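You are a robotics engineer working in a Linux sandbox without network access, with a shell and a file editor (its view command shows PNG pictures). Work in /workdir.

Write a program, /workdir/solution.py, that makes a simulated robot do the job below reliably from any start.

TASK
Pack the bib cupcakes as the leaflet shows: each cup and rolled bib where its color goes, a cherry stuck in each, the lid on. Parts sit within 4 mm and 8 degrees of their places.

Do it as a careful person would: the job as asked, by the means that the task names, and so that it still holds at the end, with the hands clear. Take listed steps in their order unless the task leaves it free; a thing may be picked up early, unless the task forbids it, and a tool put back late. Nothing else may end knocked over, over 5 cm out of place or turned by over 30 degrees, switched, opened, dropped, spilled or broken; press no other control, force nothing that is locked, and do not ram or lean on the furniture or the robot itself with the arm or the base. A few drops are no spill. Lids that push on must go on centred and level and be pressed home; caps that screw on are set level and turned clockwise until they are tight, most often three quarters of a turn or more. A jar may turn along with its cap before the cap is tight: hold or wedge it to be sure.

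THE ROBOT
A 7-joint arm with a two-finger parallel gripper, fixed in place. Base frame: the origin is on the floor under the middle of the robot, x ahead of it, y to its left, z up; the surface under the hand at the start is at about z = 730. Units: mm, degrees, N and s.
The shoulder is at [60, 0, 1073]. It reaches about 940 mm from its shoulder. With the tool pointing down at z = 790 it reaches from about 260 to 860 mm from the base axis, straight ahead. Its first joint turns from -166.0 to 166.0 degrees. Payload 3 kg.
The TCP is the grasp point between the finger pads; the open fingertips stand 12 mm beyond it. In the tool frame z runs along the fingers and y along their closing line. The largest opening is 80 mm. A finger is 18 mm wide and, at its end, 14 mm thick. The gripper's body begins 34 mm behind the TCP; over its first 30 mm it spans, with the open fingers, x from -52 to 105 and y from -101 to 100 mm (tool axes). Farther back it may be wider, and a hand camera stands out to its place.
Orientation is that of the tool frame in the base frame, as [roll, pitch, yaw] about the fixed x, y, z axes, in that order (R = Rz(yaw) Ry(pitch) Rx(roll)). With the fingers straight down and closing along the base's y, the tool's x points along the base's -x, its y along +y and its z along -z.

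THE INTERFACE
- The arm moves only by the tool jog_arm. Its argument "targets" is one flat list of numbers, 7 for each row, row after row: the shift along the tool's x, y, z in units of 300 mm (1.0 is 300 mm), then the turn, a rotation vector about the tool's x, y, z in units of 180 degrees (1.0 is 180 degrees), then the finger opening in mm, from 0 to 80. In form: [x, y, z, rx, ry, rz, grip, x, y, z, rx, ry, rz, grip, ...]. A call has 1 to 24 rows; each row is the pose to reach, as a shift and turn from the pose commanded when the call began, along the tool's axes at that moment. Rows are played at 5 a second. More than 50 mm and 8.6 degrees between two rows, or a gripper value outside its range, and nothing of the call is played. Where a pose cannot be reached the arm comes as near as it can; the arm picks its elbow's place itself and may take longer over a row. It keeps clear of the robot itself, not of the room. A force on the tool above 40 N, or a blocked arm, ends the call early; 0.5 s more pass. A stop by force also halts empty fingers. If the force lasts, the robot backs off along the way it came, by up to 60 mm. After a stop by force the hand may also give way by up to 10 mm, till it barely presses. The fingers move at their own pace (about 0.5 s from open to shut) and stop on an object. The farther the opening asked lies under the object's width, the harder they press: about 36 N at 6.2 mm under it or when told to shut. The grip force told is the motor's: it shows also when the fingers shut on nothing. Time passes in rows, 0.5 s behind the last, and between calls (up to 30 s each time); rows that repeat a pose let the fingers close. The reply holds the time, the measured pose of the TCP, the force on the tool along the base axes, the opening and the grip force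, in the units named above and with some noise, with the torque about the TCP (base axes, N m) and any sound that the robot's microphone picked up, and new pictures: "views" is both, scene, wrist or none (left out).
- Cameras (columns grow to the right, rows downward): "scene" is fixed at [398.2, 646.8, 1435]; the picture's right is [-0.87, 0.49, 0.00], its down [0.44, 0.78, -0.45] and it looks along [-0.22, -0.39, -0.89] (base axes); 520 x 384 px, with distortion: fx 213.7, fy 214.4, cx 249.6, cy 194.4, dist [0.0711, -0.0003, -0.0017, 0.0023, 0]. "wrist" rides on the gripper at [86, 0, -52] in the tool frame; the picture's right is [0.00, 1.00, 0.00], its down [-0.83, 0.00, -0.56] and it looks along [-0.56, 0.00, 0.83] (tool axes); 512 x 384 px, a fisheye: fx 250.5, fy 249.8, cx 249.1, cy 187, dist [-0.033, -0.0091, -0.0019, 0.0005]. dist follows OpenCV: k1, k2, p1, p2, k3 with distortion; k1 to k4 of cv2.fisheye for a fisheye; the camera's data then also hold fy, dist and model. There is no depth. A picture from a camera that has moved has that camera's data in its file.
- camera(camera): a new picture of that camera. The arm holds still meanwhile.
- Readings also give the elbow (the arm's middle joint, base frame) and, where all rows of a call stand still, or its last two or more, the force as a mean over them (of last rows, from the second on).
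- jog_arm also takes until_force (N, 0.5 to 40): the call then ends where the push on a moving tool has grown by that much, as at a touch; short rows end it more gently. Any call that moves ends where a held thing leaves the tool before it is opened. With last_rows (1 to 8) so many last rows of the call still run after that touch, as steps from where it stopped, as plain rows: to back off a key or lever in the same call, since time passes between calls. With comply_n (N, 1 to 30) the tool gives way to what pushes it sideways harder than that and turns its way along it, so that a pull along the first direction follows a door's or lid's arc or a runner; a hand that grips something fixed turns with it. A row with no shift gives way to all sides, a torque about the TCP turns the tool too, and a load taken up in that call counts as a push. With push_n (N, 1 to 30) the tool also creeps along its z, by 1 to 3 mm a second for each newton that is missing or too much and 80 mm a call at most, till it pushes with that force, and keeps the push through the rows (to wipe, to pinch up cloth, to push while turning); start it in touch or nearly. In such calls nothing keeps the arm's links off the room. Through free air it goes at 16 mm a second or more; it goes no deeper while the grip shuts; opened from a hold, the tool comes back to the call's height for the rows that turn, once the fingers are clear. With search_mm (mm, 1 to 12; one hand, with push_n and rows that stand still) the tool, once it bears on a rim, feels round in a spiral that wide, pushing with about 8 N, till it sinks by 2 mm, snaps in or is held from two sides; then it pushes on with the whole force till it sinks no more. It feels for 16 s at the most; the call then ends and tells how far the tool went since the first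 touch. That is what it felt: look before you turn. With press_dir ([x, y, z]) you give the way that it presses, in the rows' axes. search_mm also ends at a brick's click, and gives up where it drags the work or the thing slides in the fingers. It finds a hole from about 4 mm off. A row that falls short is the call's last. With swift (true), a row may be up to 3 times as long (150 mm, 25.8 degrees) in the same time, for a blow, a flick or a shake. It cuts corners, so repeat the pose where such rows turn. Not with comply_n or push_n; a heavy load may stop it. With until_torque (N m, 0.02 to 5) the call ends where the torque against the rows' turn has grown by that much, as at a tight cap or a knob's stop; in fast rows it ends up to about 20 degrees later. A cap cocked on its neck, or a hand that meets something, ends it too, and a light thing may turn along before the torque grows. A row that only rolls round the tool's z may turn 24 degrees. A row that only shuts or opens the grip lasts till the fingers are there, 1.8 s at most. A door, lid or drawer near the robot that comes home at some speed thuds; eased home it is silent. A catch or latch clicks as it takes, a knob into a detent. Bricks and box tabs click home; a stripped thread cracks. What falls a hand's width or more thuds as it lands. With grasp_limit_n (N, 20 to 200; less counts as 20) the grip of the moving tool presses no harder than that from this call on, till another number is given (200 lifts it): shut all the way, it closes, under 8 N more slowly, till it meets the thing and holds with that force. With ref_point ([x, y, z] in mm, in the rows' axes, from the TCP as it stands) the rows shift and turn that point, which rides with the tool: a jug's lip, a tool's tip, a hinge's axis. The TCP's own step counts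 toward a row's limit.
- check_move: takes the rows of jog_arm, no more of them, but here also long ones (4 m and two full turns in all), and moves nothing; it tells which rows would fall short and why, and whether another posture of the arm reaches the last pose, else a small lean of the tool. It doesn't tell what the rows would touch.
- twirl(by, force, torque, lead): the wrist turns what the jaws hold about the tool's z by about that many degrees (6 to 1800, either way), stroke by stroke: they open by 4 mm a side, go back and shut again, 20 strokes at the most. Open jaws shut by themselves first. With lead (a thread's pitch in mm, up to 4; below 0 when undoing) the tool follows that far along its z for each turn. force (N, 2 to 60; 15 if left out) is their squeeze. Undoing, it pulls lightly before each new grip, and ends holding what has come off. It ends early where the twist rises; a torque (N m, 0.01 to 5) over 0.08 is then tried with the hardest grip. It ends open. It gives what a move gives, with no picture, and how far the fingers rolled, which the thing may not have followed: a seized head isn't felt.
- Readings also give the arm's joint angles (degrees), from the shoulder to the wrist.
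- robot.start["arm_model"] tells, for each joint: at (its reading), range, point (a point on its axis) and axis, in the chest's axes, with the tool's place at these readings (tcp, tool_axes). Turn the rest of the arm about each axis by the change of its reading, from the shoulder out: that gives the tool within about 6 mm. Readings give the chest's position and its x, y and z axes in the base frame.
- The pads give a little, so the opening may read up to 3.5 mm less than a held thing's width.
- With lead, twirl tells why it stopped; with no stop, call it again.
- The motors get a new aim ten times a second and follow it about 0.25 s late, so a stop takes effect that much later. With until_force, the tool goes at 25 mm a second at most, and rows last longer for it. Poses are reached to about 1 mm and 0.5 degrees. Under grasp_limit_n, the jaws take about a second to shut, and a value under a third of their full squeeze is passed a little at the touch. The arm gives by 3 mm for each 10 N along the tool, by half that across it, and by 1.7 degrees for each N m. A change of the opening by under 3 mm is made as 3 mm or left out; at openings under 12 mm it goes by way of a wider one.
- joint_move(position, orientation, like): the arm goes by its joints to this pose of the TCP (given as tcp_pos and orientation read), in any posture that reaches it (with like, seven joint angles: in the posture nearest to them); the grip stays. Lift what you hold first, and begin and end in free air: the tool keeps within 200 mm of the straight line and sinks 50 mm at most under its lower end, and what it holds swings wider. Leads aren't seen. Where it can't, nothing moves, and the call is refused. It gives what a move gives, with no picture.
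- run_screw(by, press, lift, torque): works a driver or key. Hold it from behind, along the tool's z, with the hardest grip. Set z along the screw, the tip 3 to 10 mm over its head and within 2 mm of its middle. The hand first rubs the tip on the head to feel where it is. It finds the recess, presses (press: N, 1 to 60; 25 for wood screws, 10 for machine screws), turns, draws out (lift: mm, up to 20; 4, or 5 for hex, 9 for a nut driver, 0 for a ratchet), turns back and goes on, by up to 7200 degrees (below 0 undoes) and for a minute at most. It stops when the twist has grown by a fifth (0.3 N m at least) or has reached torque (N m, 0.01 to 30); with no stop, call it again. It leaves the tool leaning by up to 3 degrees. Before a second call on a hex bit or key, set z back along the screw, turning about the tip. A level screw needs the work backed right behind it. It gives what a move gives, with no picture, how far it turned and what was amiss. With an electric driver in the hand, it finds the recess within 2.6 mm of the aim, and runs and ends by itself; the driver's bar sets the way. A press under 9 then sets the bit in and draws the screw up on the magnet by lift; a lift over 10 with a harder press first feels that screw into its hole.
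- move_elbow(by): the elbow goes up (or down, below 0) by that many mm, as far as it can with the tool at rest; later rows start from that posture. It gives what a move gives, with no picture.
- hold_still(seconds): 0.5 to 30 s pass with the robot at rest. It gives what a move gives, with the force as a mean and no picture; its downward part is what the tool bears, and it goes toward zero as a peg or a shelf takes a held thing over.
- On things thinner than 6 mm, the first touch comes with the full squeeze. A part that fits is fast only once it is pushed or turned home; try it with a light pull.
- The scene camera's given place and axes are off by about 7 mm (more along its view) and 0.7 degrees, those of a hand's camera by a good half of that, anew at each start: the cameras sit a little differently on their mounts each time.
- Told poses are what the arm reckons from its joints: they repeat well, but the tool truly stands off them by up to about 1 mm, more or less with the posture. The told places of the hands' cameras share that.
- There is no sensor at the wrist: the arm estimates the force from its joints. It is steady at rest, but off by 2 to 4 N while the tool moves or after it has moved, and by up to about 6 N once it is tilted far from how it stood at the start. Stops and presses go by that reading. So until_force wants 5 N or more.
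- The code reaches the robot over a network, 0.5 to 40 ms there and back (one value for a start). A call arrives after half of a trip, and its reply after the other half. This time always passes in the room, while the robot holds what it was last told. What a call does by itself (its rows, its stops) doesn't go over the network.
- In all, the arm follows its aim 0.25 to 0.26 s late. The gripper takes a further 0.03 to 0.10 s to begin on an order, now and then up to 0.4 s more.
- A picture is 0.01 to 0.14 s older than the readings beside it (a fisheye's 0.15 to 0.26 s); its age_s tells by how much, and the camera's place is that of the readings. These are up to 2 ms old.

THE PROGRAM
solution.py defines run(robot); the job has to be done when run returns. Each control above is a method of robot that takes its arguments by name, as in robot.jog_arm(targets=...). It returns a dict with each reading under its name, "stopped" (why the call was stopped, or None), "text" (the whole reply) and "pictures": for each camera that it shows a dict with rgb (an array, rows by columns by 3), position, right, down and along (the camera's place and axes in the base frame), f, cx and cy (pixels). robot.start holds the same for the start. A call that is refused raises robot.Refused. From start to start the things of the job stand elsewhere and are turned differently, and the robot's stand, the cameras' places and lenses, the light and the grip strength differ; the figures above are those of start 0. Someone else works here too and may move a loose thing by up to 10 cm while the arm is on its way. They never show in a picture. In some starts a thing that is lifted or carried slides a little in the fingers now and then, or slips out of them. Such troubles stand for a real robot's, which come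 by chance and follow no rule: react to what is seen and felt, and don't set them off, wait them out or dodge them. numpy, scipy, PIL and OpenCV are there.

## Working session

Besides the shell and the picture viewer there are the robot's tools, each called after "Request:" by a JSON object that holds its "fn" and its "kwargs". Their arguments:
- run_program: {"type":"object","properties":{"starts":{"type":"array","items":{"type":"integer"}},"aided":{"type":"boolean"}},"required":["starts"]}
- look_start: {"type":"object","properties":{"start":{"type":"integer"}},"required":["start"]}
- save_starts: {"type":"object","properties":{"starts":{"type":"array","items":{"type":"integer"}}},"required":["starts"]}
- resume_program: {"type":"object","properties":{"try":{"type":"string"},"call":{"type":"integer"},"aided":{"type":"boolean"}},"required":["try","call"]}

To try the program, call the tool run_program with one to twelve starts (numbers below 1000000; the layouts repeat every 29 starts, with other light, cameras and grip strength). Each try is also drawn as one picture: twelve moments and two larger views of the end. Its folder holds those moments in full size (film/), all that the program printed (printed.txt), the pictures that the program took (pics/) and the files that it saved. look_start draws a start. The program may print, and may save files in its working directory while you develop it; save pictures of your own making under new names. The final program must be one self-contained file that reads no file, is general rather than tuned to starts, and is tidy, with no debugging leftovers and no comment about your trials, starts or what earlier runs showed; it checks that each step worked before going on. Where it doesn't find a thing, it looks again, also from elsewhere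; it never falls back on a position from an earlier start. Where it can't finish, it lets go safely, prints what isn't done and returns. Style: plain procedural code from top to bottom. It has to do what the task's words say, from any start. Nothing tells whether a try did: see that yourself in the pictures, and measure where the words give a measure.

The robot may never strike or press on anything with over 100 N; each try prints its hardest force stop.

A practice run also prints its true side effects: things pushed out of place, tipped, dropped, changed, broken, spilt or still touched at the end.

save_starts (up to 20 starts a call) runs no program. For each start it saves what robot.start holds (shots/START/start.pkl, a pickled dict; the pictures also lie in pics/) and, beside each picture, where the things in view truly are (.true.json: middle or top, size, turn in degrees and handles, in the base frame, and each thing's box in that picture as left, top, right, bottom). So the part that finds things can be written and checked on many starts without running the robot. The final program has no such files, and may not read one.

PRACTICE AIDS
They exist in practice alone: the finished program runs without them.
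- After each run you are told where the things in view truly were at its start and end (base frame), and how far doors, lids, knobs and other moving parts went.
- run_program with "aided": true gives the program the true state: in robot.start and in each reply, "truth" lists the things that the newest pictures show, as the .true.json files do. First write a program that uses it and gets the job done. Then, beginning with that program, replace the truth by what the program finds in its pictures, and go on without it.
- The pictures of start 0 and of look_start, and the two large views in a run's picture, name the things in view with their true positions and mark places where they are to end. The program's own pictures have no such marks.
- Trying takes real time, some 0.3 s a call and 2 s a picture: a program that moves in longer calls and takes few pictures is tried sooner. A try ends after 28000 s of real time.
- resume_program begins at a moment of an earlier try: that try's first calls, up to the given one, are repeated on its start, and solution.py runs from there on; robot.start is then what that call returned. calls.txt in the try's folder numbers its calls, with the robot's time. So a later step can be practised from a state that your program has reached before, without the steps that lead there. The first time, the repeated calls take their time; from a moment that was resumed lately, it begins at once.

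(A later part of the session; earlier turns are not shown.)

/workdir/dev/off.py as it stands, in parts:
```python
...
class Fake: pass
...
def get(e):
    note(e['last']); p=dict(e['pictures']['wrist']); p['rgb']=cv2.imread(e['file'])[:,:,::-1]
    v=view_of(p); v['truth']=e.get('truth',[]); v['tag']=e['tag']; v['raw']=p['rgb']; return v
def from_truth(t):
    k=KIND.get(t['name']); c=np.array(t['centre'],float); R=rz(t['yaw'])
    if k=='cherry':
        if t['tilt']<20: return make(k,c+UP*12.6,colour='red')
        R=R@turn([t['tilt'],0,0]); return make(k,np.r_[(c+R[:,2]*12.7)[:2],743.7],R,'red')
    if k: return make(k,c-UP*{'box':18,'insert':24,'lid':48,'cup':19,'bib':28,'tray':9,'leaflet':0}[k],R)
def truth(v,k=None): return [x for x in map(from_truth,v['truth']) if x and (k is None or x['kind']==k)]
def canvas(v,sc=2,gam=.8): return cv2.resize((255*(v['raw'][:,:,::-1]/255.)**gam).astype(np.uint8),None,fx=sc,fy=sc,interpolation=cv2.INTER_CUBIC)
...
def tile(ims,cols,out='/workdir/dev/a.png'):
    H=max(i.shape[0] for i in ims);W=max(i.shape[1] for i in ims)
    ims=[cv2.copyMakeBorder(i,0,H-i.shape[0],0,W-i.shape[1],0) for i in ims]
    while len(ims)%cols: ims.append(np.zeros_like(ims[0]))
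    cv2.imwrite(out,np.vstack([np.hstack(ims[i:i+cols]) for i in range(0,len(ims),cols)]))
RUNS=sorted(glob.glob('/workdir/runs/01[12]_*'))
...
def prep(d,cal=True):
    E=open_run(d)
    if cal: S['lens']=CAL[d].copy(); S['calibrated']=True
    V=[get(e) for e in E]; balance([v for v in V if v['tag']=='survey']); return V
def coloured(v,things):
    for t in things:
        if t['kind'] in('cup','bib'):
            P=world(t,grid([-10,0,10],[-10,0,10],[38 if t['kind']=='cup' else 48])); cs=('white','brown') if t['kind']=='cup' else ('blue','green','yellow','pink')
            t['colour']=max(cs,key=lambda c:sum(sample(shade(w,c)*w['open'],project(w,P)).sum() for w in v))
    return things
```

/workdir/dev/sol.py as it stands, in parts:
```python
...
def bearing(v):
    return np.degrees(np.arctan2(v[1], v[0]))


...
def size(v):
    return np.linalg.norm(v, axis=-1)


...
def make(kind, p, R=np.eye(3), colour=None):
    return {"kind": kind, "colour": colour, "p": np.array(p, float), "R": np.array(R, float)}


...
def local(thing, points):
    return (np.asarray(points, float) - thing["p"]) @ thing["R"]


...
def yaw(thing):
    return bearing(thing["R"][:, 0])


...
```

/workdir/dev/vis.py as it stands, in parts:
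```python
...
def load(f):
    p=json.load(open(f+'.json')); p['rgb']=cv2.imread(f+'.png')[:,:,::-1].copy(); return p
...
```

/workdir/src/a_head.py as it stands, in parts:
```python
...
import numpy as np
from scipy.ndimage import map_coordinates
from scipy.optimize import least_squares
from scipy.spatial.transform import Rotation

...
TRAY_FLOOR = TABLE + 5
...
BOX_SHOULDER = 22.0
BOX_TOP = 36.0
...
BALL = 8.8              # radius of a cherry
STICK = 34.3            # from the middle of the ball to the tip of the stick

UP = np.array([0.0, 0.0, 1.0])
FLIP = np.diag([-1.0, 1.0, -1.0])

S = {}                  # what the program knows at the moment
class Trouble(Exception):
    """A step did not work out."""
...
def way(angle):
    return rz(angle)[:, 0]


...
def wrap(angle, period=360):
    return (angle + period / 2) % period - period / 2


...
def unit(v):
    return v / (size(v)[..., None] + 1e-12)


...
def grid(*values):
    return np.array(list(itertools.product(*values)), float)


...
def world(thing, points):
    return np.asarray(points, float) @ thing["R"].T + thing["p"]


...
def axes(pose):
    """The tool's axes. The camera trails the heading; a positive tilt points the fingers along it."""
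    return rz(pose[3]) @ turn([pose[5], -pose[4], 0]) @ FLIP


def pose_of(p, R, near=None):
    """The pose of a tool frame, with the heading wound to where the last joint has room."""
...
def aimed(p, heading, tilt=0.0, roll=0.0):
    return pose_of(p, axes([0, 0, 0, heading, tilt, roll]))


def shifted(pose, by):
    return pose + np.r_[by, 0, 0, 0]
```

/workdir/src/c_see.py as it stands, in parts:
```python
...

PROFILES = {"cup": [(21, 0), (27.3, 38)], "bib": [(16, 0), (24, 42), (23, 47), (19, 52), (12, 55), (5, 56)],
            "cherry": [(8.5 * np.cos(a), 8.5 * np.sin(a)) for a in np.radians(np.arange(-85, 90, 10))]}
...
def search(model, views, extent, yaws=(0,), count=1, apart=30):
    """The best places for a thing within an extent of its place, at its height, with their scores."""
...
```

View /workdir/start0/pics/000_scene.png

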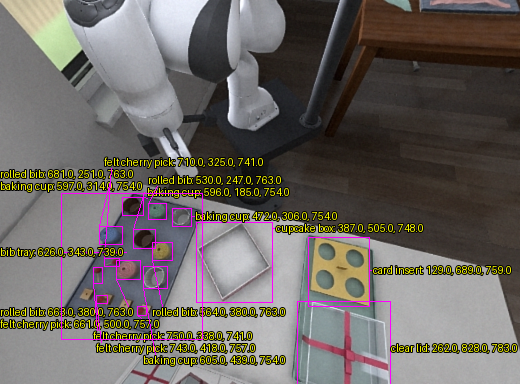

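```bash
cd /workdir; cat dev/p1.py dev/p4.py dev/mm.py; ls runs; cat dev/t7.py | head -80
```

```text
from off import *
ims=[]; C={}
for d in RUNS:
    V=prep(d,False); W=[v for v in V if v['tag'] in('insert','survey')]; t0=truth(W[4],'insert')[0]; t=dict(t0); t0=dict(t0); T=time.time()
    q=fit(t,W,[20,20,10,3,3,10],12,True); q=fit(t,W,[20,20,10,3,3,10],4,True,True); CAL[d]=S['lens'].copy()
    print(d[-7:],'%.2f'%q,S['lens'][:3],(S['lens'][3:]).round(2).tolist(),'err',t['p']-t0['p'],'lean %.1f'%lean(t),'%.1f'%wrap(yaw(t)-yaw(t0)),np.nanmedian(abs(find_edges(W[0],W[0]['tool'],2)[2])).round(2))
    S['calibrated']=True
    for v in V[5:]:
        v['open']=open_part(v); S['things']=[x for x in truth(v)]; tn=tones(cv2.GaussianBlur(v['rgb'],(0,0),.6))-S['white']; eye=lens_of(v)[0]
        for x in S['things']:
            if size(x['p']-eye)>300: continue
            k=x['kind']; r=np.random.rand(60,3)*2-1
            P={'cup':lambda:np.c_[r[:,:2]*16,0*r[:,0]+38],'bib':lambda:r*[12,12,20]+[0,0,28],'cherry':lambda:r*3.5,'insert':lambda:np.c_[r[:,0]*70,r[:,1]*10,0*r[:,0]+20],
               'lid':lambda:np.c_[r[:,0]*70,r[:,1]*3,0*r[:,0]+78],'tray':lambda:np.c_[r[:,0]*115,r[:,1]*170,0*r[:,0]+5],
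               'box':lambda:np.c_[r[:,0]*75,0*r[:,0]+84.5,r[:,1]*6+10]@rz(90*round(wrap(bearing(local(x,eye))-90)/90)).T}.get(k)
            if P is None: continue
            P=world(x,P()); ok=in_sight(v,P,x)
            if k=='box' and abs(local(x,eye)[:2]).max()<120: continue
            if ok.sum()<20: continue
            val=sample(tn,project(v,P[ok])); m=np.median(val,0)
            if k=='cup': k='white' if m[0]<.1 else 'brown'
            if k=='bib': k='bib '+min(('blue','green','yellow','pink'),key=lambda c:size(m[:2]-COLOURS[c][0][:2]))
            C.setdefault(k,[]).append(val)
            if k=='cherry' and lean(x)>45 and size(x['p']-eye)<190:
                t=dict(x); S['things']=[y for y in S['things'] if y is not x]
                if fit(t,[v],[3,3,1,1,1,5],3)>.6: C.setdefault('stick',[]).append(sample(tn,project(v,world(t,grid([0],[0],range(-30,-14))))))
            if k=='tray':
                P=world(x,grid(np.array([-84,-26,32,90])-6,[135-7],[19])); ok=in_sight(v,P)
                C.setdefault('holder',[]).append(sample(tn,project(v,P[ok])))
pickle.dump(CAL,open('/workdir/dev/cal.pkl','wb'))
np.set_printoptions(precision=2)
plot=np.full((800,1200,3),255,np.uint8)
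for k in np.arange(-2,2.1,.2):
    cv2.line(plot,(int(300+k*600),0),(int(300+k*600),900),(220,220,220)); cv2.putText(plot,'%.1f'%k,(int(300+k*600),12),0,.4,0)
    cv2.line(plot,(0,int(280-k*500)),(1200,int(280-k*500)),(220,220,220)); cv2.putText(plot,'%.1f'%k,(0,int(280-k*500)),0,.4,0)
cols={'white':(150,150,150),'brown':(20,50,100),'bib blue':(255,100,0),'bib green':(0,160,0),'bib yellow':(0,200,200),'bib pink':(200,120,255),'cherry':(0,0,200),'insert':(0,140,255),'lid':(150,0,200),'tray':(100,50,50),'box':(255,0,255),'stick':(0,0,0),'holder':(255,255,0)}
for k,v in C.items():
    v=np.vstack(v); print(k,len(v),*np.percentile(v,[3,50,97],0).T)
    for a,b,l in v[np.random.randint(len(v),size=2500)]: cv2.circle(plot,(int(300+a*600),int(280-b*500)),0,cols[k])
cv2.imwrite('a.png',plot); pickle.dump(C,open('col.pkl','wb'))
from off import *
R={'cup':[],'bib':[],'cherry':[],'box':[],'lid':[]}; ims=[]; E={}
for d in RUNS:
    V=prep(d)
    for v in V[5:]:
        S['things']=coloured(V[1:5]+[v],truth(v)); eye=lens_of(v)[0]
        for t in S['things']:
            k=t['kind']
            if k not in R or size(t['p']-eye)>(200 if k in('cup','bib','cherry') else 260) or (k in('box','lid') and v['tag']!=k): continue
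            t0=dict(t); q=fit(t,[v],[5,5,.01,.01,.01,5] if k!='cherry' else [5,5,.01,1,1,10],5)
            P,n,o,s=find_edges(v,t,2.5); l=local(t,P); R[k].append(np.c_[l,o/s]); E.setdefault(k+str(t['colour']),[]).append([q,len(P),*(t['p']-t0['p'])[:2],wrap(yaw(t)-yaw(t0))])
        if v['tag'] in('cup','cherry','box','lid') and d[-2:] in('30','34') and v['tag']+d not in R:
            R[v['tag']+d]=0; im=canvas(v,1); [show(im,v,t,1,0) for t in S['things'] if t['kind'] in('cup','bib','cherry','box','lid')]; ims.append(im[::-1,::-1])
np.set_printoptions(precision=2)
for k,e in E.items():
    e=np.array(e); e=e[e[:,1]>25]; print(k,len(e),'q',np.percentile(e[:,0],[0,5,50]),'err rms',np.sqrt((e[:,2:]**2).mean(0)),'max',abs(e[:,2:]).max(0))
for k in('cup','bib'):
    r=np.vstack(R[k]); print(k,[(z,round(float(np.nanmedian(r[abs(r[:,2]-z)<2.1,3])),1)) for z in list(range(0,57,4))+[38] if (abs(r[:,2]-z)<2.1).sum()>20])
r=np.vstack(R['cherry']); b=size(r[:,:3])<9.5; print('ball',np.nanmedian(r[b,3]),'stick',np.nanmedian(r[~b,3]),np.isfinite(r[~b,3]).mean())
r=np.vstack(R['box']); m=abs(r[:,:2]).max(1); print('box',[(np.nanmedian(r[abs(m-x)<.1,3]).round(2),np.isfinite(r[abs(m-x)<.1,3]).mean().round(2)) for x in(78.4,81,84.5)])
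r=np.vstack(R['lid']); print('lid',np.nanmedian(r[r[:,2]>77,3]),np.nanmedian(r[r[:,2]<77,3]),[(z,np.isfinite(r[abs(r[:,2]-z)<3,3]).mean().round(2)) for z in range(6,80,10)])
tile(ims[:8],4)
import sys,cv2,numpy as np
# usage: mm.py out cols scale rot180 files...
out,cols,sc,rot=sys.argv[1],int(sys.argv[2]),float(sys.argv[3]),int(sys.argv[4])
ims=[]
for f in sys.argv[5:]:
    im=cv2.imread(f)
    if rot: im=im[::-1,::-1].copy()
    im=cv2.resize(im,None,fx=sc,fy=sc,interpolation=cv2.INTER_CUBIC)
    cv2.putText(im,f.split('/')[-1][:-4],(3,14),0,.5,(0,255,255),1)
    ims.append(im)
H=max(i.shape[0] for i in ims);W=max(i.shape[1] for i in ims)
ims=[cv2.copyMakeBorder(i,0,H-i.shape[0],0,W-i.shape[1],0) for i in ims]
while len(ims)%cols: ims.append(np.zeros_like(ims[0]))
cv2.imwrite(out,np.vstack([np.hstack(ims[i:i+cols]) for i in range(0,len(ims),cols)]))
002_start1
004_start14
005_start14
006_start14
007_start14
008_start14
009_start1
010_start29
010_start30
010_start31
010_start32
010_start33
010_start34
010_start35
010_start36
010_start37
010_start38
010_start39
010_start40
011_start29
012_start30
012_start31
012_start34
012_start35
012_start36
012_start38
012_start40
012_start42
012_start44
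012_start48
012_start51
012_start55
import sys; sys.path.insert(0,'dev')
from vis import *
P=pickle.load(open('runs/009_start1/hand.pkl','rb'))
def sproj(p,X):
    X=(X-p['position'])@np.array([p['right'],p['down'],p['along']]).T
    return cv2.projectPoints(X,np.zeros(3),np.zeros(3),np.array([[p['f'],0,p['cx']],[0,p['fy'],p['cy']],[0,0,1]]),np.array(p['dist']))[0][:,0]
o=[]
for i in(0,1,2,3,4,5):
    t,e,p=P[i]; R=Rot.from_euler('xyz',e,degrees=True).as_matrix()
    c=sproj(p,np.array([t+R@[20,0,-50]]))[0].astype(int)
    im=cv2.copyMakeBorder(p['rgb'][:,:,::-1],200,200,200,200,0)[c[1]+200-110:c[1]+200+110,c[0]+200-110:c[0]+200+110]
    o.append(cv2.resize(im,None,fx=2.3,fy=2.3,interpolation=cv2.INTER_CUBIC))
cv2.imwrite('dev/a.png',np.vstack([np.hstack(o[:3]),np.hstack(o[3:])]))
```

```bash
cd /workdir/dev && cat > q1.py <<'EOF'
from off import *
ims=[]
for d in (RUNS[1],RUNS[3],RUNS[7]):
    V=prep(d)
    for tag,i in(('tray',0),('cherry',0),('box',0)):
        v=[v for v in V if v['tag']==tag][i]; ims.append(canvas(v,1)[::-1,::-1])
tile(ims,3)
EOF
python q1.py
```

```text
(no output)
```

View /workdir/dev/a.png

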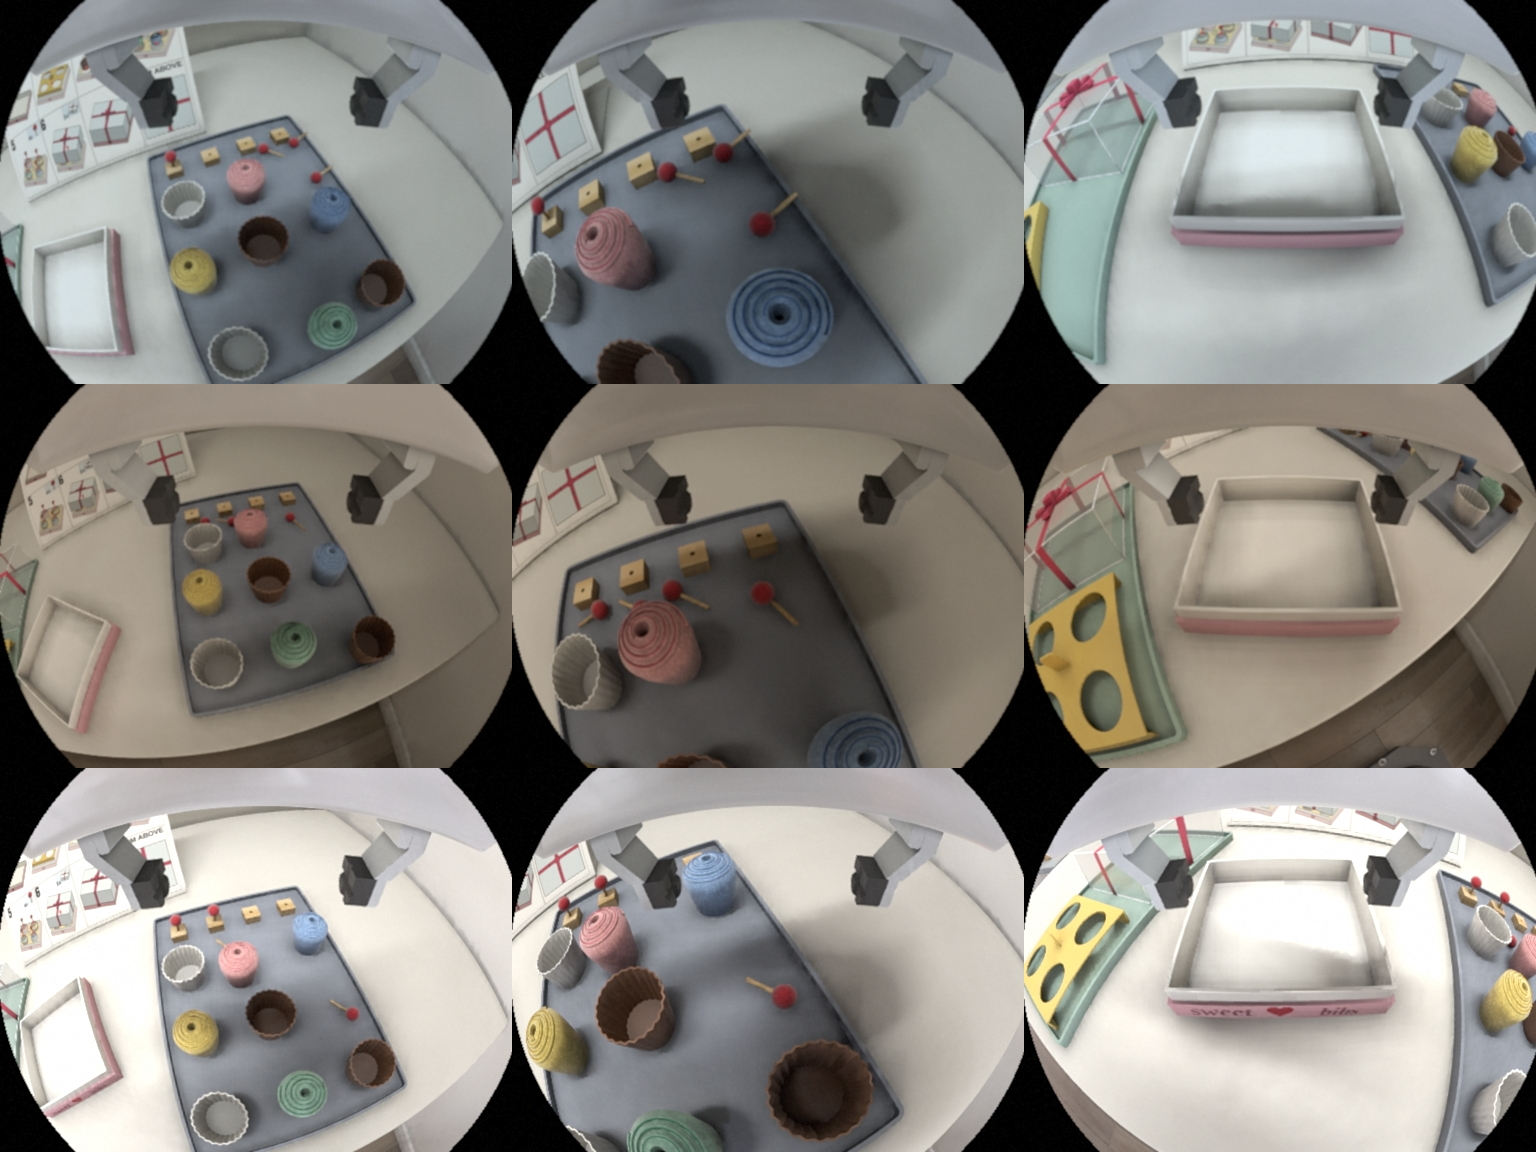

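```bash
cd /workdir/dev && sed -i 's/"bib": \[(16, 0), (24, 42)/"bib": [(14, 0), (17.4, 4), (23.9, 42)/' ../src/c_see.py && cat > q2.py <<'EOF'
from off import *
for d in RUNS:
    V=prep(d); W=[v for v in V if v['tag']=='survey']; TV=[v for v in V if v['tag']=='tray']; out=d[-2:]; T=time.time()
    t0=[t for v in V for t in truth(v,'tray')][0]
    tray=search(make('tray',t0['p']),W+TV,40,range(0,180,2))[0]
    tt=[t for t in truth(TV[0]) if t['kind'] in('cup','bib')]; coloured(TV,tt)
    for k,c,n in(('cup','white',2),('cup','brown',2),('bib','blue',1),('bib','green',1),('bib','yellow',1),('bib','pink',1)):
        f=search(make(k,np.r_[tray['p'][:2],735],colour=c),TV[:1],240,count=n+1,apart=45)
        e=[min([size((g['p']-t['p'])[:2]) for t in tt if t['kind']==k and t['colour']==c]+[99]) for g in f[:n]]
        out+=' | %s %s %s'%(c[:2],'/'.join('%.2f'%g['score'] for g in f),','.join('%.0f'%x for x in e))
    print(out,'%.1fs'%(time.time()-T))
EOF
python q2.py
```

```text
29 | wh 1.10/1.02/0.80 3,7 | br 0.93/0.88/0.09 5,7 | bl 0.83/0.07 8 | gr 0.94/0.00 3 | ye 0.92/0.01 5 | pi 0.74/0.31 11 0.7s
30 | wh 1.22/1.10/0.83 1,7 | br 0.91/0.87/0.51 5,8 | bl 0.78/0.06 8 | gr 0.94/0.01 4 | ye 0.92/0.02 3 | pi 0.76/0.34 8 0.6s
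31 | wh 1.06/1.02/0.77 11,2 | br 0.93/0.88/0.05 5,5 | bl 0.85/0.04 4 | gr 0.94/0.01 3 | ye 0.92/0.02 6 | pi 0.73/0.34 10 0.7s
34 | wh 1.18/1.04/0.83 1,3 | br 0.85/0.83/0.39 5,5 | bl 0.72/0.12 9 | gr 0.91/0.00 5 | ye 0.88/0.01 7 | pi 0.59/0.41 9 0.7s
35 | wh 1.03/1.00/0.80 1,2 | br 0.90/0.87/0.14 6,6 | bl 0.87/0.05 7 | gr 0.88/0.00 3 | ye 0.93/0.02 3 | pi 0.73/0.37 9 0.6s
36 | wh 1.12/0.82/0.70 2,3 | br 0.91/0.87/0.08 5,5 | bl 0.73/0.17 12 | gr 0.94/0.02 2 | ye 0.92/0.01 6 | pi 0.67/0.37 13 0.7s
38 | wh 1.05/0.96/0.78 9,5 | br 0.90/0.84/0.13 5,4 | bl 0.69/0.21 9 | gr 0.94/0.00 0 | ye 0.91/0.01 6 | pi 0.74/0.34 11 0.6s
40 | wh 1.21/1.11/0.73 2,10 | br 0.93/0.86/0.16 6,5 | bl 0.70/0.22 13 | gr 0.93/0.01 0 | ye 0.91/0.02 5 | pi 0.80/0.33 8 0.6s
42 | wh 1.10/0.87/0.69 16,5 | br 0.94/0.87/0.49 5,4 | bl 0.76/0.09 4 | gr 0.94/0.00 2 | ye 0.90/0.02 4 | pi 0.88/0.36 4 0.7s
44 | wh 1.15/0.92/0.82 3,9 | br 0.91/0.85/0.34 5,6 | bl 0.88/0.03 6 | gr 0.92/0.00 4 | ye 0.93/0.01 3 | pi 0.77/0.42 4 0.7s
48 | wh 1.11/0.94/0.71 7,4 | br 0.86/0.84/0.28 5,7 | bl 0.84/0.02 4 | gr 0.94/0.01 4 | ye 0.81/0.02 7 | pi 0.75/0.34 10 0.7s
51 | wh 1.20/0.87/0.77 2,4 | br 0.94/0.89/0.08 5,5 | bl 0.74/0.11 8 | gr 0.95/0.00 1 | ye 0.91/0.01 6 | pi 0.72/0.40 10 0.7s
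55 | wh 1.21/1.04/0.82 2,6 | br 0.93/0.86/0.19 4,4 | bl 0.69/0.17 9 | gr 0.89/0.00 6 | ye 0.92/0.02 5 | pi 0.70/0.30 9 0.6s
```

```bash
cd /workdir/dev && cat lm.py | head -20; python - <<'EOF'
import pickle,glob,json,numpy as np
np.set_printoptions(suppress=True,precision=1,linewidth=170)
for r in ('006','008'):
    L=pickle.load(open('/workdir/runs/%s_start14/log.pkl'%r,'rb'))
    print(type(L),len(L))
    e=L[0] if isinstance(L,list) else list(L.values())[0]
    print(type(e), [k for k in e] if isinstance(e,dict) else [type(x) for x in e])
from off import *
for s in range(29):
    T=json.load(open(glob.glob('/workdir/shots/%d/pics/*scene.true.json'%s)[0]))
    T=T if isinstance(T,list) else T.get('things',T)
    tr=[t for t in T if t['name']=='bib tray']
    if not tr: continue
    tr=from_truth(tr[0])
    print(s,round(yaw(tr)-bearing(tr['p'])),[local(tr,t['centre'])[:2].round(1).tolist() for t in T if 'cherry' in t['name'] and t['tilt']<20])
EOF
```

```text
import sys,cv2,numpy as np,pickle
# usage: lm.py log out cols scale crop(x0,y0,x1,y1 in rotated image) gamma idx...
L=pickle.load(open(sys.argv[1],'rb'));out=sys.argv[2];cols=int(sys.argv[3]);sc=float(sys.argv[4]);c=[int(x) for x in sys.argv[5].split(',')];gam=float(sys.argv[6])
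ims=[]
for i in map(int,sys.argv[7:]):
    im=L[i][2]['rgb'][::-1,::-1,::-1][c[1]:c[3],c[0]:c[2]].copy()
    im=(255*(im/255.)**gam).astype(np.uint8)
    im=cv2.resize(im,None,fx=sc,fy=sc,interpolation=cv2.INTER_CUBIC)
    cv2.putText(im,f'{i} {L[i][0]}',(3,14),0,.5,(0,255,255),1); ims.append(im)
while len(ims)%cols: ims.append(np.zeros_like(ims[0]))
cv2.imwrite(out,np.vstack([np.hstack(ims[i:i+cols]) for i in range(0,len(ims),cols)]))
<class 'list'> 20
<class 'tuple'> [<class 'str'>, <class 'dict'>, <class 'dict'>, <class 'list'>]
<class 'list'> 14
<class 'tuple'> [<class 'str'>, <class 'dict'>, <class 'dict'>, <class 'list'>]
0 -74 [[-86.3, 135.8], [29.7, 135.8]]
2 -74 []
5 -75 []
6 -76 [[-27.6, 135.1], [30.4, 135.1], [88.4, 135.1]]
7 -81 []
8 -68 [[-86.3, 135.8], [-28.3, 135.8], [29.7, 135.8]]
9 -74 [[-86.3, 135.8], [29.7, 135.8], [88.4, 135.1]]
10 -77 []
11 -73 [[-86.0, 135.0], [-28.0, 135.0]]
12 -74 [[-85.6, 135.1], [-27.6, 135.1]]
13 -64 [[-85.8, 135.7], [30.2, 136.3]]
17 -74 [[-85.6, 135.1]]
20 -75 [[29.3, 136.0], [86.8, 136.1]]
21 -77 []
22 -78 [[-86.3, 135.8], [-28.3, 135.8], [29.7, 135.8]]
23 -66 [[-87.0, 135.1]]
24 -82 [[-85.6, 135.1], [30.4, 135.1], [88.4, 135.1]]
28 -75 [[87.4, 136.6]]
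```

```bash
cd /workdir/dev && python - <<'EOF'
import pickle,cv2,numpy as np
ims=[]
for r,idx in(('006',None),('008',None)):
    L=pickle.load(open('/workdir/runs/%s_start14/log.pkl'%r,'rb'))
    print([(i,e[0]) for i,e in enumerate(L)]); print(L[0][1].keys(),L[0][2].keys())
EOF
```

```text
[(0, 'ins held'), (1, 'ins over'), (2, 'ins in'), (3, 'cup hover'), (4, 'cup held'), (5, 'cup over'), (6, 'cup in'), (7, 'cup hover'), (8, 'cup held'), (9, 'cup over'), (10, 'cup in'), (11, 'bib hover'), (12, 'bib held'), (13, 'bib over'), (14, 'bib in'), (15, 'bib hover'), (16, 'bib held'), (17, 'bib over'), (18, 'bib in'), (19, 'side')]
dict_keys(['stopped', 'text', 'time_s', 'tcp_pos', 'orientation', 'wrist_force', 'moment', 'gripper_width', 'grasp_force', 'joint angles', 'elbow', "joints allow a turn about the tool's z of", 'chest position', 'chest axes', 'truth']) dict_keys(['position', 'right', 'down', 'along', 'f', 'cx', 'cy', 'fy', 'dist', 'model', 'age_s', 'rgb'])
[(0, 'held'), (1, 'over'), (2, 'in'), (3, 'out'), (4, 'pulled'), (5, 'dropped'), (6, 'hover'), (7, 'held'), (8, 'over'), (9, 'in'), (10, 'out'), (11, 'lid held'), (12, 'lid over'), (13, 'lid on')]
dict_keys(['stopped', 'text', 'time_s', 'tcp_pos', 'orientation', 'wrist_force', 'moment', 'gripper_width', 'grasp_force', 'joint angles', 'elbow', "joints allow a turn about the tool's z of", 'chest position', 'chest axes', 'truth']) dict_keys(['position', 'right', 'down', 'along', 'f', 'cx', 'cy', 'fy', 'dist', 'model', 'age_s', 'rgb'])
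```

```bash
cd /workdir/dev && python lm.py ../runs/006_start14/log.pkl b.png 3 1 0,0,512,384 0.8 1 9 17 && python lm.py ../runs/008_start14/log.pkl c.png 3 1 0,0,512,384 0.8 1 8 12 && python -c "
import cv2,numpy as np
cv2.imwrite('a.png',np.vstack([cv2.imread('b.png'),cv2.imread('c.png')]))"
```

```text
(no output)
```

View /workdir/dev/a.png

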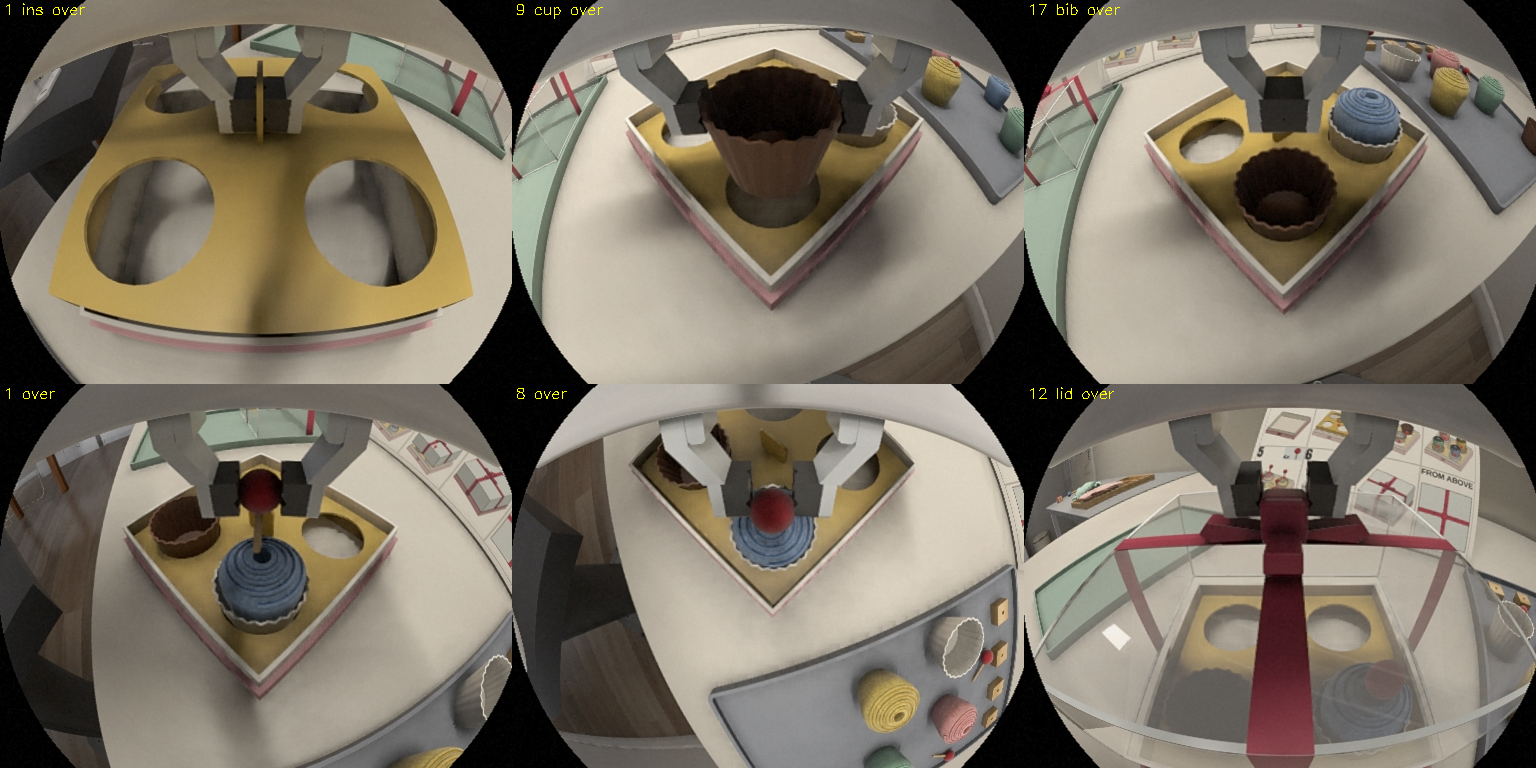

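```bash
cd /workdir && cp -r src dev/src_ctx2 && python - <<'EOF'
import re
a=open('src/a_head.py').read()
a=a.replace("from scipy.ndimage import map_coordinates\nfrom scipy.optimize import least_squares\n","")
a=a.replace('''STICK = 34.3            # from the middle of the ball to the tip of the stick
''','''STICK = 34.3            # from the middle of the ball to the tip of the stick
HOLDERS = [(x, 135.5) for x in (-87, -29, 29, 87)]      # the cherries' blocks on the tray
ROUND = ("cup", "bib", "cherry")
''')
a=a.replace('''def shifted(pose, by):
    return pose + np.r_[by, 0, 0, 0]
''','''def shifted(pose, by):
    return pose + np.r_[by, 0, 0, 0]


def tool_at(pose):
    return make("tool", pose[:3], axes(pose))


def inside(frame, thing):
    """A copy of a thing in the frame of another."""
    return dict(thing, p=local(frame, thing["p"]), R=frame["R"].T @ thing["R"])


def outside(frame, thing):
    """A copy in the base frame of a thing that is given in the frame of another."""
    return dict(thing, p=world(frame, thing["p"]), R=frame["R"] @ thing["R"])
''')
open('src/a_head.py','w').write(a)
EOF
cat > src/b_move.py <<'EOF'

# ---------------------------------------------------------------- the arm and the room it needs

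# Least room to the joints' limits, least bend of the elbow and of the wrist: from easy postures to tight ones.
EASE = [(5, 34, 14), (4, 31, 4), (3, 28, -20)]


def arm(joints):
    """Place, axes and Jacobian of the tool at these joint angles."""
    model = S["arm"]
    R, shift, lines, points = np.eye(3), np.zeros(3), [], []
    for axis, cross, point, angle in zip(model["axis"], model["cross"], model["point"],
                                         np.radians(joints - model["at"])):
        lines.append(R @ axis)
        points.append(R @ point + shift)
        r = np.eye(3) + np.sin(angle) * cross + (1 - np.cos(angle)) * cross @ cross
        shift, R = shift + R @ (point - r @ point), R @ r
    p, lines = R @ model["tcp"] + shift, np.array(lines)
    return p, R @ model["tool"], np.vstack([np.cross(lines, p - np.array(points)).T, 200 * lines.T])


def posture(joints):
    low, high = S["arm"]["range"].T
    return np.array([np.minimum(joints - low, high - joints).min(), joints[3], joints[5]])


def follow(joints, poses, ease):
    """The joint angles after following the poses; None if the arm gets tighter on the way than ease allows."""
    least = np.minimum(ease, posture(joints) - 3)
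    for pose in poses:
        goal = axes(pose)
        for _ in range(6):
            p, R, J = arm(joints)
            miss = np.r_[pose[:3] - p, 200 * Rotation.from_matrix(goal @ R.T).as_rotvec()]
            if size(miss) < 1:
                break
            joints = joints + np.degrees(J.T @ np.linalg.solve(J @ J.T + 25 * np.eye(6), miss))
        if size(miss) >= 1 or (posture(joints) < least).any():
            return None
    return joints if (posture(joints) >= ease).all() else None


def hand_points(opening):
    """Points on the hand in the tool frame, a margin round each, and which of them are on the fingers."""
    body = [grid([-20, 0, 20], range(-100, 101, 10), [-34]), grid([-30, 30], range(-100, 101, 25), [-64, -100]),
            grid([-52, -36], [-21, 0, 21], [-37, -75])]
    body += [grid([x], [-18, 0, 18], [z]) for x, z in ((100, -42), (110, -56), (115, -72), (86, -48), (72, -55), (45, -62))]
    fingers = []
    for z, inner, outer in (12.3, 0, 14.2), (3, 0, 14.2), (-6, 0, 15), (-20, 4, 26), (-30, 8, 34):
        y = opening / 2 + np.linspace(inner, outer, 4)
        fingers.append(grid([-9, -3, 3, 9], np.r_[y, -y], [z]))
    body, fingers = np.vstack(body), np.vstack(fingers)
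    margin = np.r_[np.zeros(len(fingers)), np.full(len(body), 4), 60, 65, 80]
    return np.vstack([fingers, body, grid([0], [0], [-120, -170, -220])]), margin, margin == 0


def frame_of(half_x, half_y, thick, height):
    return [((s * (half_x - thick / 2), 0, height / 2), (thick / 2, half_y, height / 2)) for s in (-1, 1)] + \
           [((0, s * (half_y - thick / 2), height / 2), (half_x, thick / 2, height / 2)) for s in (-1, 1)]


# The solids of each kind: middle and half sizes of a block, or middle, radius and half height of a cylinder.
SOLIDS = {
    "box": frame_of(84.5, 84.5, 6.1, BOX_SHOULDER) + frame_of(81, 81, 2.6, BOX_TOP),
    "insert": [((0, 0, 10), (77.2, 77.2, 10)), ((0, 0, 34), (12, 1, 14))],
    "lid": [((0, 0, 39), (84.5, 84.5, 39)), ((0, 0, 87), (8, 8, 9)), ((0, 0, 82), (33, 7, 4)),
            ((0, 0, 82), (7, 33, 4))],
    "cup": [((0, 0, 28.5), (27.5, 9.5)), ((0, 0, 9.5), (24.5, 9.5))],
    "bib": [((0, 0, 24), (24, 24)), ((0, 0, 52), (17, 4))],
    "cherry": [((0, 0, 0), (BALL, BALL)), ((0, 0, -STICK / 2), (2, STICK / 2))],
    "tray": [((x, y, 12), (11, 11, 7)) for x, y in HOLDERS] + frame_of(130, 185, 5, 13),
    "leaflet": [((0, 155, -40), (213, 160, 43))],
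}


def distance(thing, points):
    """Distance of each point from a thing; below 0 inside it."""
    points, nearest = local(thing, points), np.inf
    for middle, half in SOLIDS[thing["kind"]]:
        d = points - middle
        if len(half) == 2:
            d = np.stack([size(d[..., :2]), d[..., 2]], -1)
        d = abs(d) - half
        nearest = np.minimum(nearest, size(np.maximum(d, 0)) + np.minimum(d.max(-1), 0))
    return nearest


def corners(thing):
    """Points spread over the outside of a thing, in its own frame."""
    points = []
    for middle, half in SOLIDS[thing["kind"]]:
        if len(half) == 2:
            points += [middle + way(a) * half[0] + UP * z for a in range(0, 360, 30) for z in (-half[1], half[1])]
        else:
            points += list(middle + grid(*(np.linspace(-1, 1, 2 + int(h / 10)) for h in half[:2]), [-1, 1]) * half)
    return np.array(points)


def clearance(poses, opening, skip=None, load=None):
    """The least room, up to 30 mm, that the hand has at these poses, with a load given in the tool frame."""
    points, margin, fingers = hand_points(opening)
    if load is not None:
        extra = world(load, corners(load))
        points, margin, fingers = np.vstack([points, extra]), np.pad(margin, (0, len(extra))), np.pad(fingers, (0, len(extra)))
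    points = np.vstack([points @ axes(pose).T + pose[:3] for pose in poses])
    margin, fingers = np.tile(margin, len(poses)), np.tile(fingers, len(poses))
    room = min(30, (points[:, 2] - margin - TRAY_FLOOR)[~fingers].min())
    for thing in S["things"]:
        shell = world(thing, corners(thing))
        near = ((points > shell.min(0) - 30 - margin[:, None]) & (points < shell.max(0) + 30 + margin[:, None])).all(1)
        if thing is not skip and near.any():
            room = min(room, (distance(thing, points[near]) - margin[near]).min())
    return room


def steps(start, stops, length=45.0):
    """Rows of poses from the start through the stops."""
    rows = []
    for stop in stops:
        d = stop - start
        count = int(np.ceil(max(size(d[:3]) / length, (abs(d[3]) + size(d[4:])) / 8, 1e-3)))
        rows += [start + d * (i + 1) / count for i in range(count)]
        start = stop
    return rows


def route(start, joints, goal, opening, load, ease, then=()):
    """Stops of a free way to the goal, and the joint angles at the end of the poses that follow it; or None."""
    need = min(12, clearance([start], opening, load=load) - 1, clearance([goal], opening, load=load) - 1)
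    for rise in 0, 40, 110:
        top = max(start[2], goal[2]) + rise
        up, over = (np.r_[pose[:2], top, pose[3:]] for pose in (start, goal))
        middle = (up + over) / 2 * [1, 1, 1, 1, 0, 0]
        reach = np.clip(min(size(up[:2]), size(over[:2])), 480, 620)
        near = [np.r_[unit(pose[:2]) * reach, pose[2:4], 0, 0] for pose in (up, over)]
        for stops in [up, over, goal], [up, middle, over, goal], [up, *near, over, goal]:
            end = follow(joints, steps(start, stops + list(then)), ease)
            if end is not None and clearance(steps(start, stops, 20), opening, load=load) >= need:
                return stops, end
    return None


def within_reach(poses, ease):
    """A quick test: whether the arm, coming from an easy posture, can follow these poses."""
    home = aimed(way(bearing(poses[0])) * 560 + UP * 950, poses[0][3])
    joints = np.array([bearing(home), 5, 0, 125, 0, 45, bearing(home) - home[3]], float)
    return follow(joints, steps(home, poses, 90), ease) is not None


# ---------------------------------------------------------------- moving

def note(reply):
    """Take over the readings of a reply."""
    R = Rotation.from_euler("xyz", reply["orientation"], degrees=True).as_matrix()
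    S["joints"] = np.array(reply["joint angles"], float)
    near = S["pose"][3] if "pose" in S else S["joints"][0] + S["joints"][2] - S["joints"][6]
    S["pose"] = pose_of(np.array(reply["tcp_pos"], float), R, near)
    S["width"], S["force"] = reply["gripper_width"], np.array(reply["wrist_force"], float)
    return reply


def play(stops, length=45.0, **options):
    """Move through the stops. Returns why the arm stopped early, or None."""
    rows = steps(S["pose"], stops, length)
    while rows:
        part, rows = rows[:23], rows[23:]
        p, R, targets = S["pose"][:3], axes(S["pose"]), []
        for pose in part + part[-1:]:
            twist = Rotation.from_matrix(R.T @ axes(pose)).as_rotvec() / np.pi
            targets += [*(R.T @ (pose[:3] - p) / 300), *twist, S["opening"]]
        reply = S["robot"].jog_arm(targets=[float(t) for t in targets], **options)
        S["pose"] = part[-1] if not reply["stopped"] else min(part, key=lambda r: size(r[:3] - reply["tcp_pos"]))
        if note(reply)["stopped"]:
            return reply["stopped"]
    return None


def set_grip(opening, **options):
    S["opening"] = float(opening)
    note(S["robot"].jog_arm(targets=[0, 0, 0, 0, 0, 0, S["opening"]] * 3, **options))


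def move(stops):
    """Move through free air."""
    why = play(stops, 45 if S["load"] is None else 30)
    if why:
        raise Trouble("the arm stopped: %s" % why)


def travel(goals, then=()):
    """Go to the first of the goals to which there is a free way, and from which the given poses can follow."""
    span = S["opening"] if S["load"] is None else S["width"]
    for ease in EASE:
        for goal in goals:
            if clearance([goal], span, load=S["load"]) > 2 and within_reach([goal, *then], ease):
                found = route(S["pose"], S["joints"], goal, span, S["load"], ease, then)
                if found:
                    move(found[0])
                    return True
    return False


def begin(robot):
    model, chest = robot.start["arm_model"], np.array(robot.start["chest position"])
    S.clear()
    S.update(robot=robot, things=[], load=None, opening=80.0, lens=np.zeros(6), calibrated=False)
    S["arm"] = {"at": np.array(model["at"]), "range": np.array(model["range"]), "axis": np.array(model["axis"]),
                "cross": [np.cross(np.eye(3), axis) for axis in model["axis"]],
                "point": model["point"] + chest, "tcp": model["tcp"] + chest, "tool": np.array(model["tool_axes"]).T}
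    note(robot.start)
EOF
cd dev && cat > q3.py <<'EOF'
from off import *
for s in range(0,29):
    st=pickle.load(open('/workdir/shots/%d/start.pkl'%s,'rb')); R=Fake(); R.start=st; begin(R)
    T=[]
    for f in glob.glob('/workdir/shots/%d/pics/*.true.json'%s):
        x=json.load(open(f)); T+=x if isinstance(x,list) else x.get('things',x)
    g=lambda n:[t for t in T if t['name']==n]
    b=g('cupcake box')
    print(s,S['pose'][:4].round(),'b %.0f'%bearing(S['pose']),[(n[-4:],round(bearing(g(n)[0]['centre'])),round(size(np.array(g(n)[0]['centre'][:2])))) for n in('bib tray','cupcake box','card insert','clear lid') if g(n)], round(wrap(g('clear lid')[0]['yaw']-bearing(g('clear lid')[0]['centre']),90)) if g('clear lid') else '')
home=aimed(way(20)*560+UP*950,20); j=np.array([20,5,0,125,0,45,0.]); print(arm(j)[0],follow(j,[home],EASE[0]),S['arm']['range'].tolist())
EOF
python q3.py
```

```text
0 [ 392.  286. 1019.   -0.] b 36 [('tray', 29, 714), (' box', 53, 636), ('sert', 79, 701), (' lid', 72, 868)] -26
1 [236. 344. 999.  -0.] b 56 [(' box', 44, 625), ('sert', 80, 621), (' lid', 64, 766)] -21
2 [ 376.  415. 1003.    0.] b 48 [('tray', 29, 714), (' box', 55, 662), ('sert', 80, 698), (' lid', 71, 848)] -34
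3 [201. 464. 996.  -0.] b 67 [(' box', 58, 623), ('sert', 82, 649), (' lid', 73, 802)] -33
4 [  69.  516. 1007.    0.] b 82 [(' box', 59, 671), ('sert', 82, 724), (' lid', 73, 873)] -35
5 [392. 286. 983.   0.] b 36 [('tray', 30, 761), (' box', 56, 664), ('sert', 76, 721), (' lid', 70, 893)] -24
6 [ 360.  132. 1069.   -0.] b 20 [('tray', 31, 604), (' box', 61, 579), ('sert', 87, 620), (' lid', 78, 774)] -33
7 [ 473. -108.  990.    0.] b -13 [('tray', -9, 643), (' box', 17, 622), ('sert', 43, 691), (' lid', 34, 843)] -34
8 [ 440.  171. 1059.   -0.] b 21 [('tray', 23, 683), (' box', 46, 589), ('sert', 78, 629), (' lid', 70, 798)] -25
9 [530.  81. 999.   0.] b 9 [('tray', 29, 714), (' box', 55, 697), ('sert', 79, 657), (' lid', 70, 852)] -24
10 [ 390.  289. 1049.    0.] b 37 [('tray', 32, 652), (' box', 62, 647), ('sert', 84, 682), (' lid', 77, 846)] -28
11 [ 334. -246.  995.    0.] b -36 [('tray', -17, 666), (' box', 10, 634), ('sert', 35, 631), (' lid', 26, 792)] -30
12 [507. 236. 991.  -0.] b 25 [('tray', 29, 714), (' box', 55, 666), ('sert', 80, 705), (' lid', 72, 869)] -29
13 [463. -68. 974.   0.] b -8 [('tray', 18, 707), (' box', 43, 661), ('sert', 71, 549), (' lid', 65, 774)] -20
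14 [ 368.  394. 1011.   -0.] b 47 [(' box', 45, 513), ('sert', 78, 568), (' lid', 68, 730)] -28
15 [ 361.  428. 1020.    0.] b 50 [(' box', 50, 628), ('sert', 78, 617), (' lid', 71, 794)] -20
16 [ 433.  -53. 1063.    0.] b -7 [(' box', 55, 646), ('sert', 81, 716), (' lid', 73, 868)] -35
17 [514.  -5. 980.  -0.] b -1 [('tray', 29, 706), (' box', 54, 709), ('sert', 78, 647), (' lid', 70, 854)] -25
18 [ 340.  441. 1066.    0.] b 52 [(' box', 54, 682), ('sert', 84, 728), (' lid', 70, 845)] -26
19 [ 455.  242. 1007.    0.] b 28 [(' box', 8, 718), ('sert', 34, 688), (' lid', 27, 852)] -28
20 [ 507.   -7. 1012.   -0.] b -1 [('tray', 25, 665), (' box', 51, 641), ('sert', 77, 621), (' lid', 68, 782)] -29
21 [424. 257. 996.   0.] b 31 [('tray', 32, 652), (' box', 56, 653), ('sert', 89, 727), (' lid', 75, 832)] -23
22 [ 373.  310. 1014.    0.] b 40 [('tray', 33, 701), (' box', 58, 679), ('sert', 82, 700), (' lid', 74, 862)] -29
23 [480.  74. 992.   0.] b 9 [('tray', 21, 748), (' box', 46, 703), ('sert', 68, 627), (' lid', 67, 818)] -22
24 [ 404.  214. 1001.    0.] b 28 [('tray', 37, 692), (' box', 59, 717), ('sert', 84, 729), (' lid', 76, 879)] -35
25 [ 267.  491. 1036.    0.] b 61 [(' box', 46, 695), ('sert', 71, 643), (' lid', 64, 817)] -22
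26 [  62.  525. 1055.    0.] b 83 [(' box', 55, 652), ('sert', 81, 713), (' lid', 73, 867)] -33
27 [ 405.  267. 1069.    0.] b 33 [(' box', 47, 708), ('sert', 69, 688), (' lid', 64, 871)] -16
28 [ 468.   92. 1004.    0.] b 11 [('tray', 29, 764), (' box', 51, 769), ('sert', 79, 730), (' lid', 68, 904)] -23
[588.5 192.6 998.6] [ 21.3   2.5   1.  135.1  -0.1  42.3   2.4] [[-164.0, 164.0], [-99.0, 99.0], [-164.0, 164.0], [6.0, 174.0], [-164.0, 164.0], [-33.0, 179.0], [-209.0, 119.0]]
```

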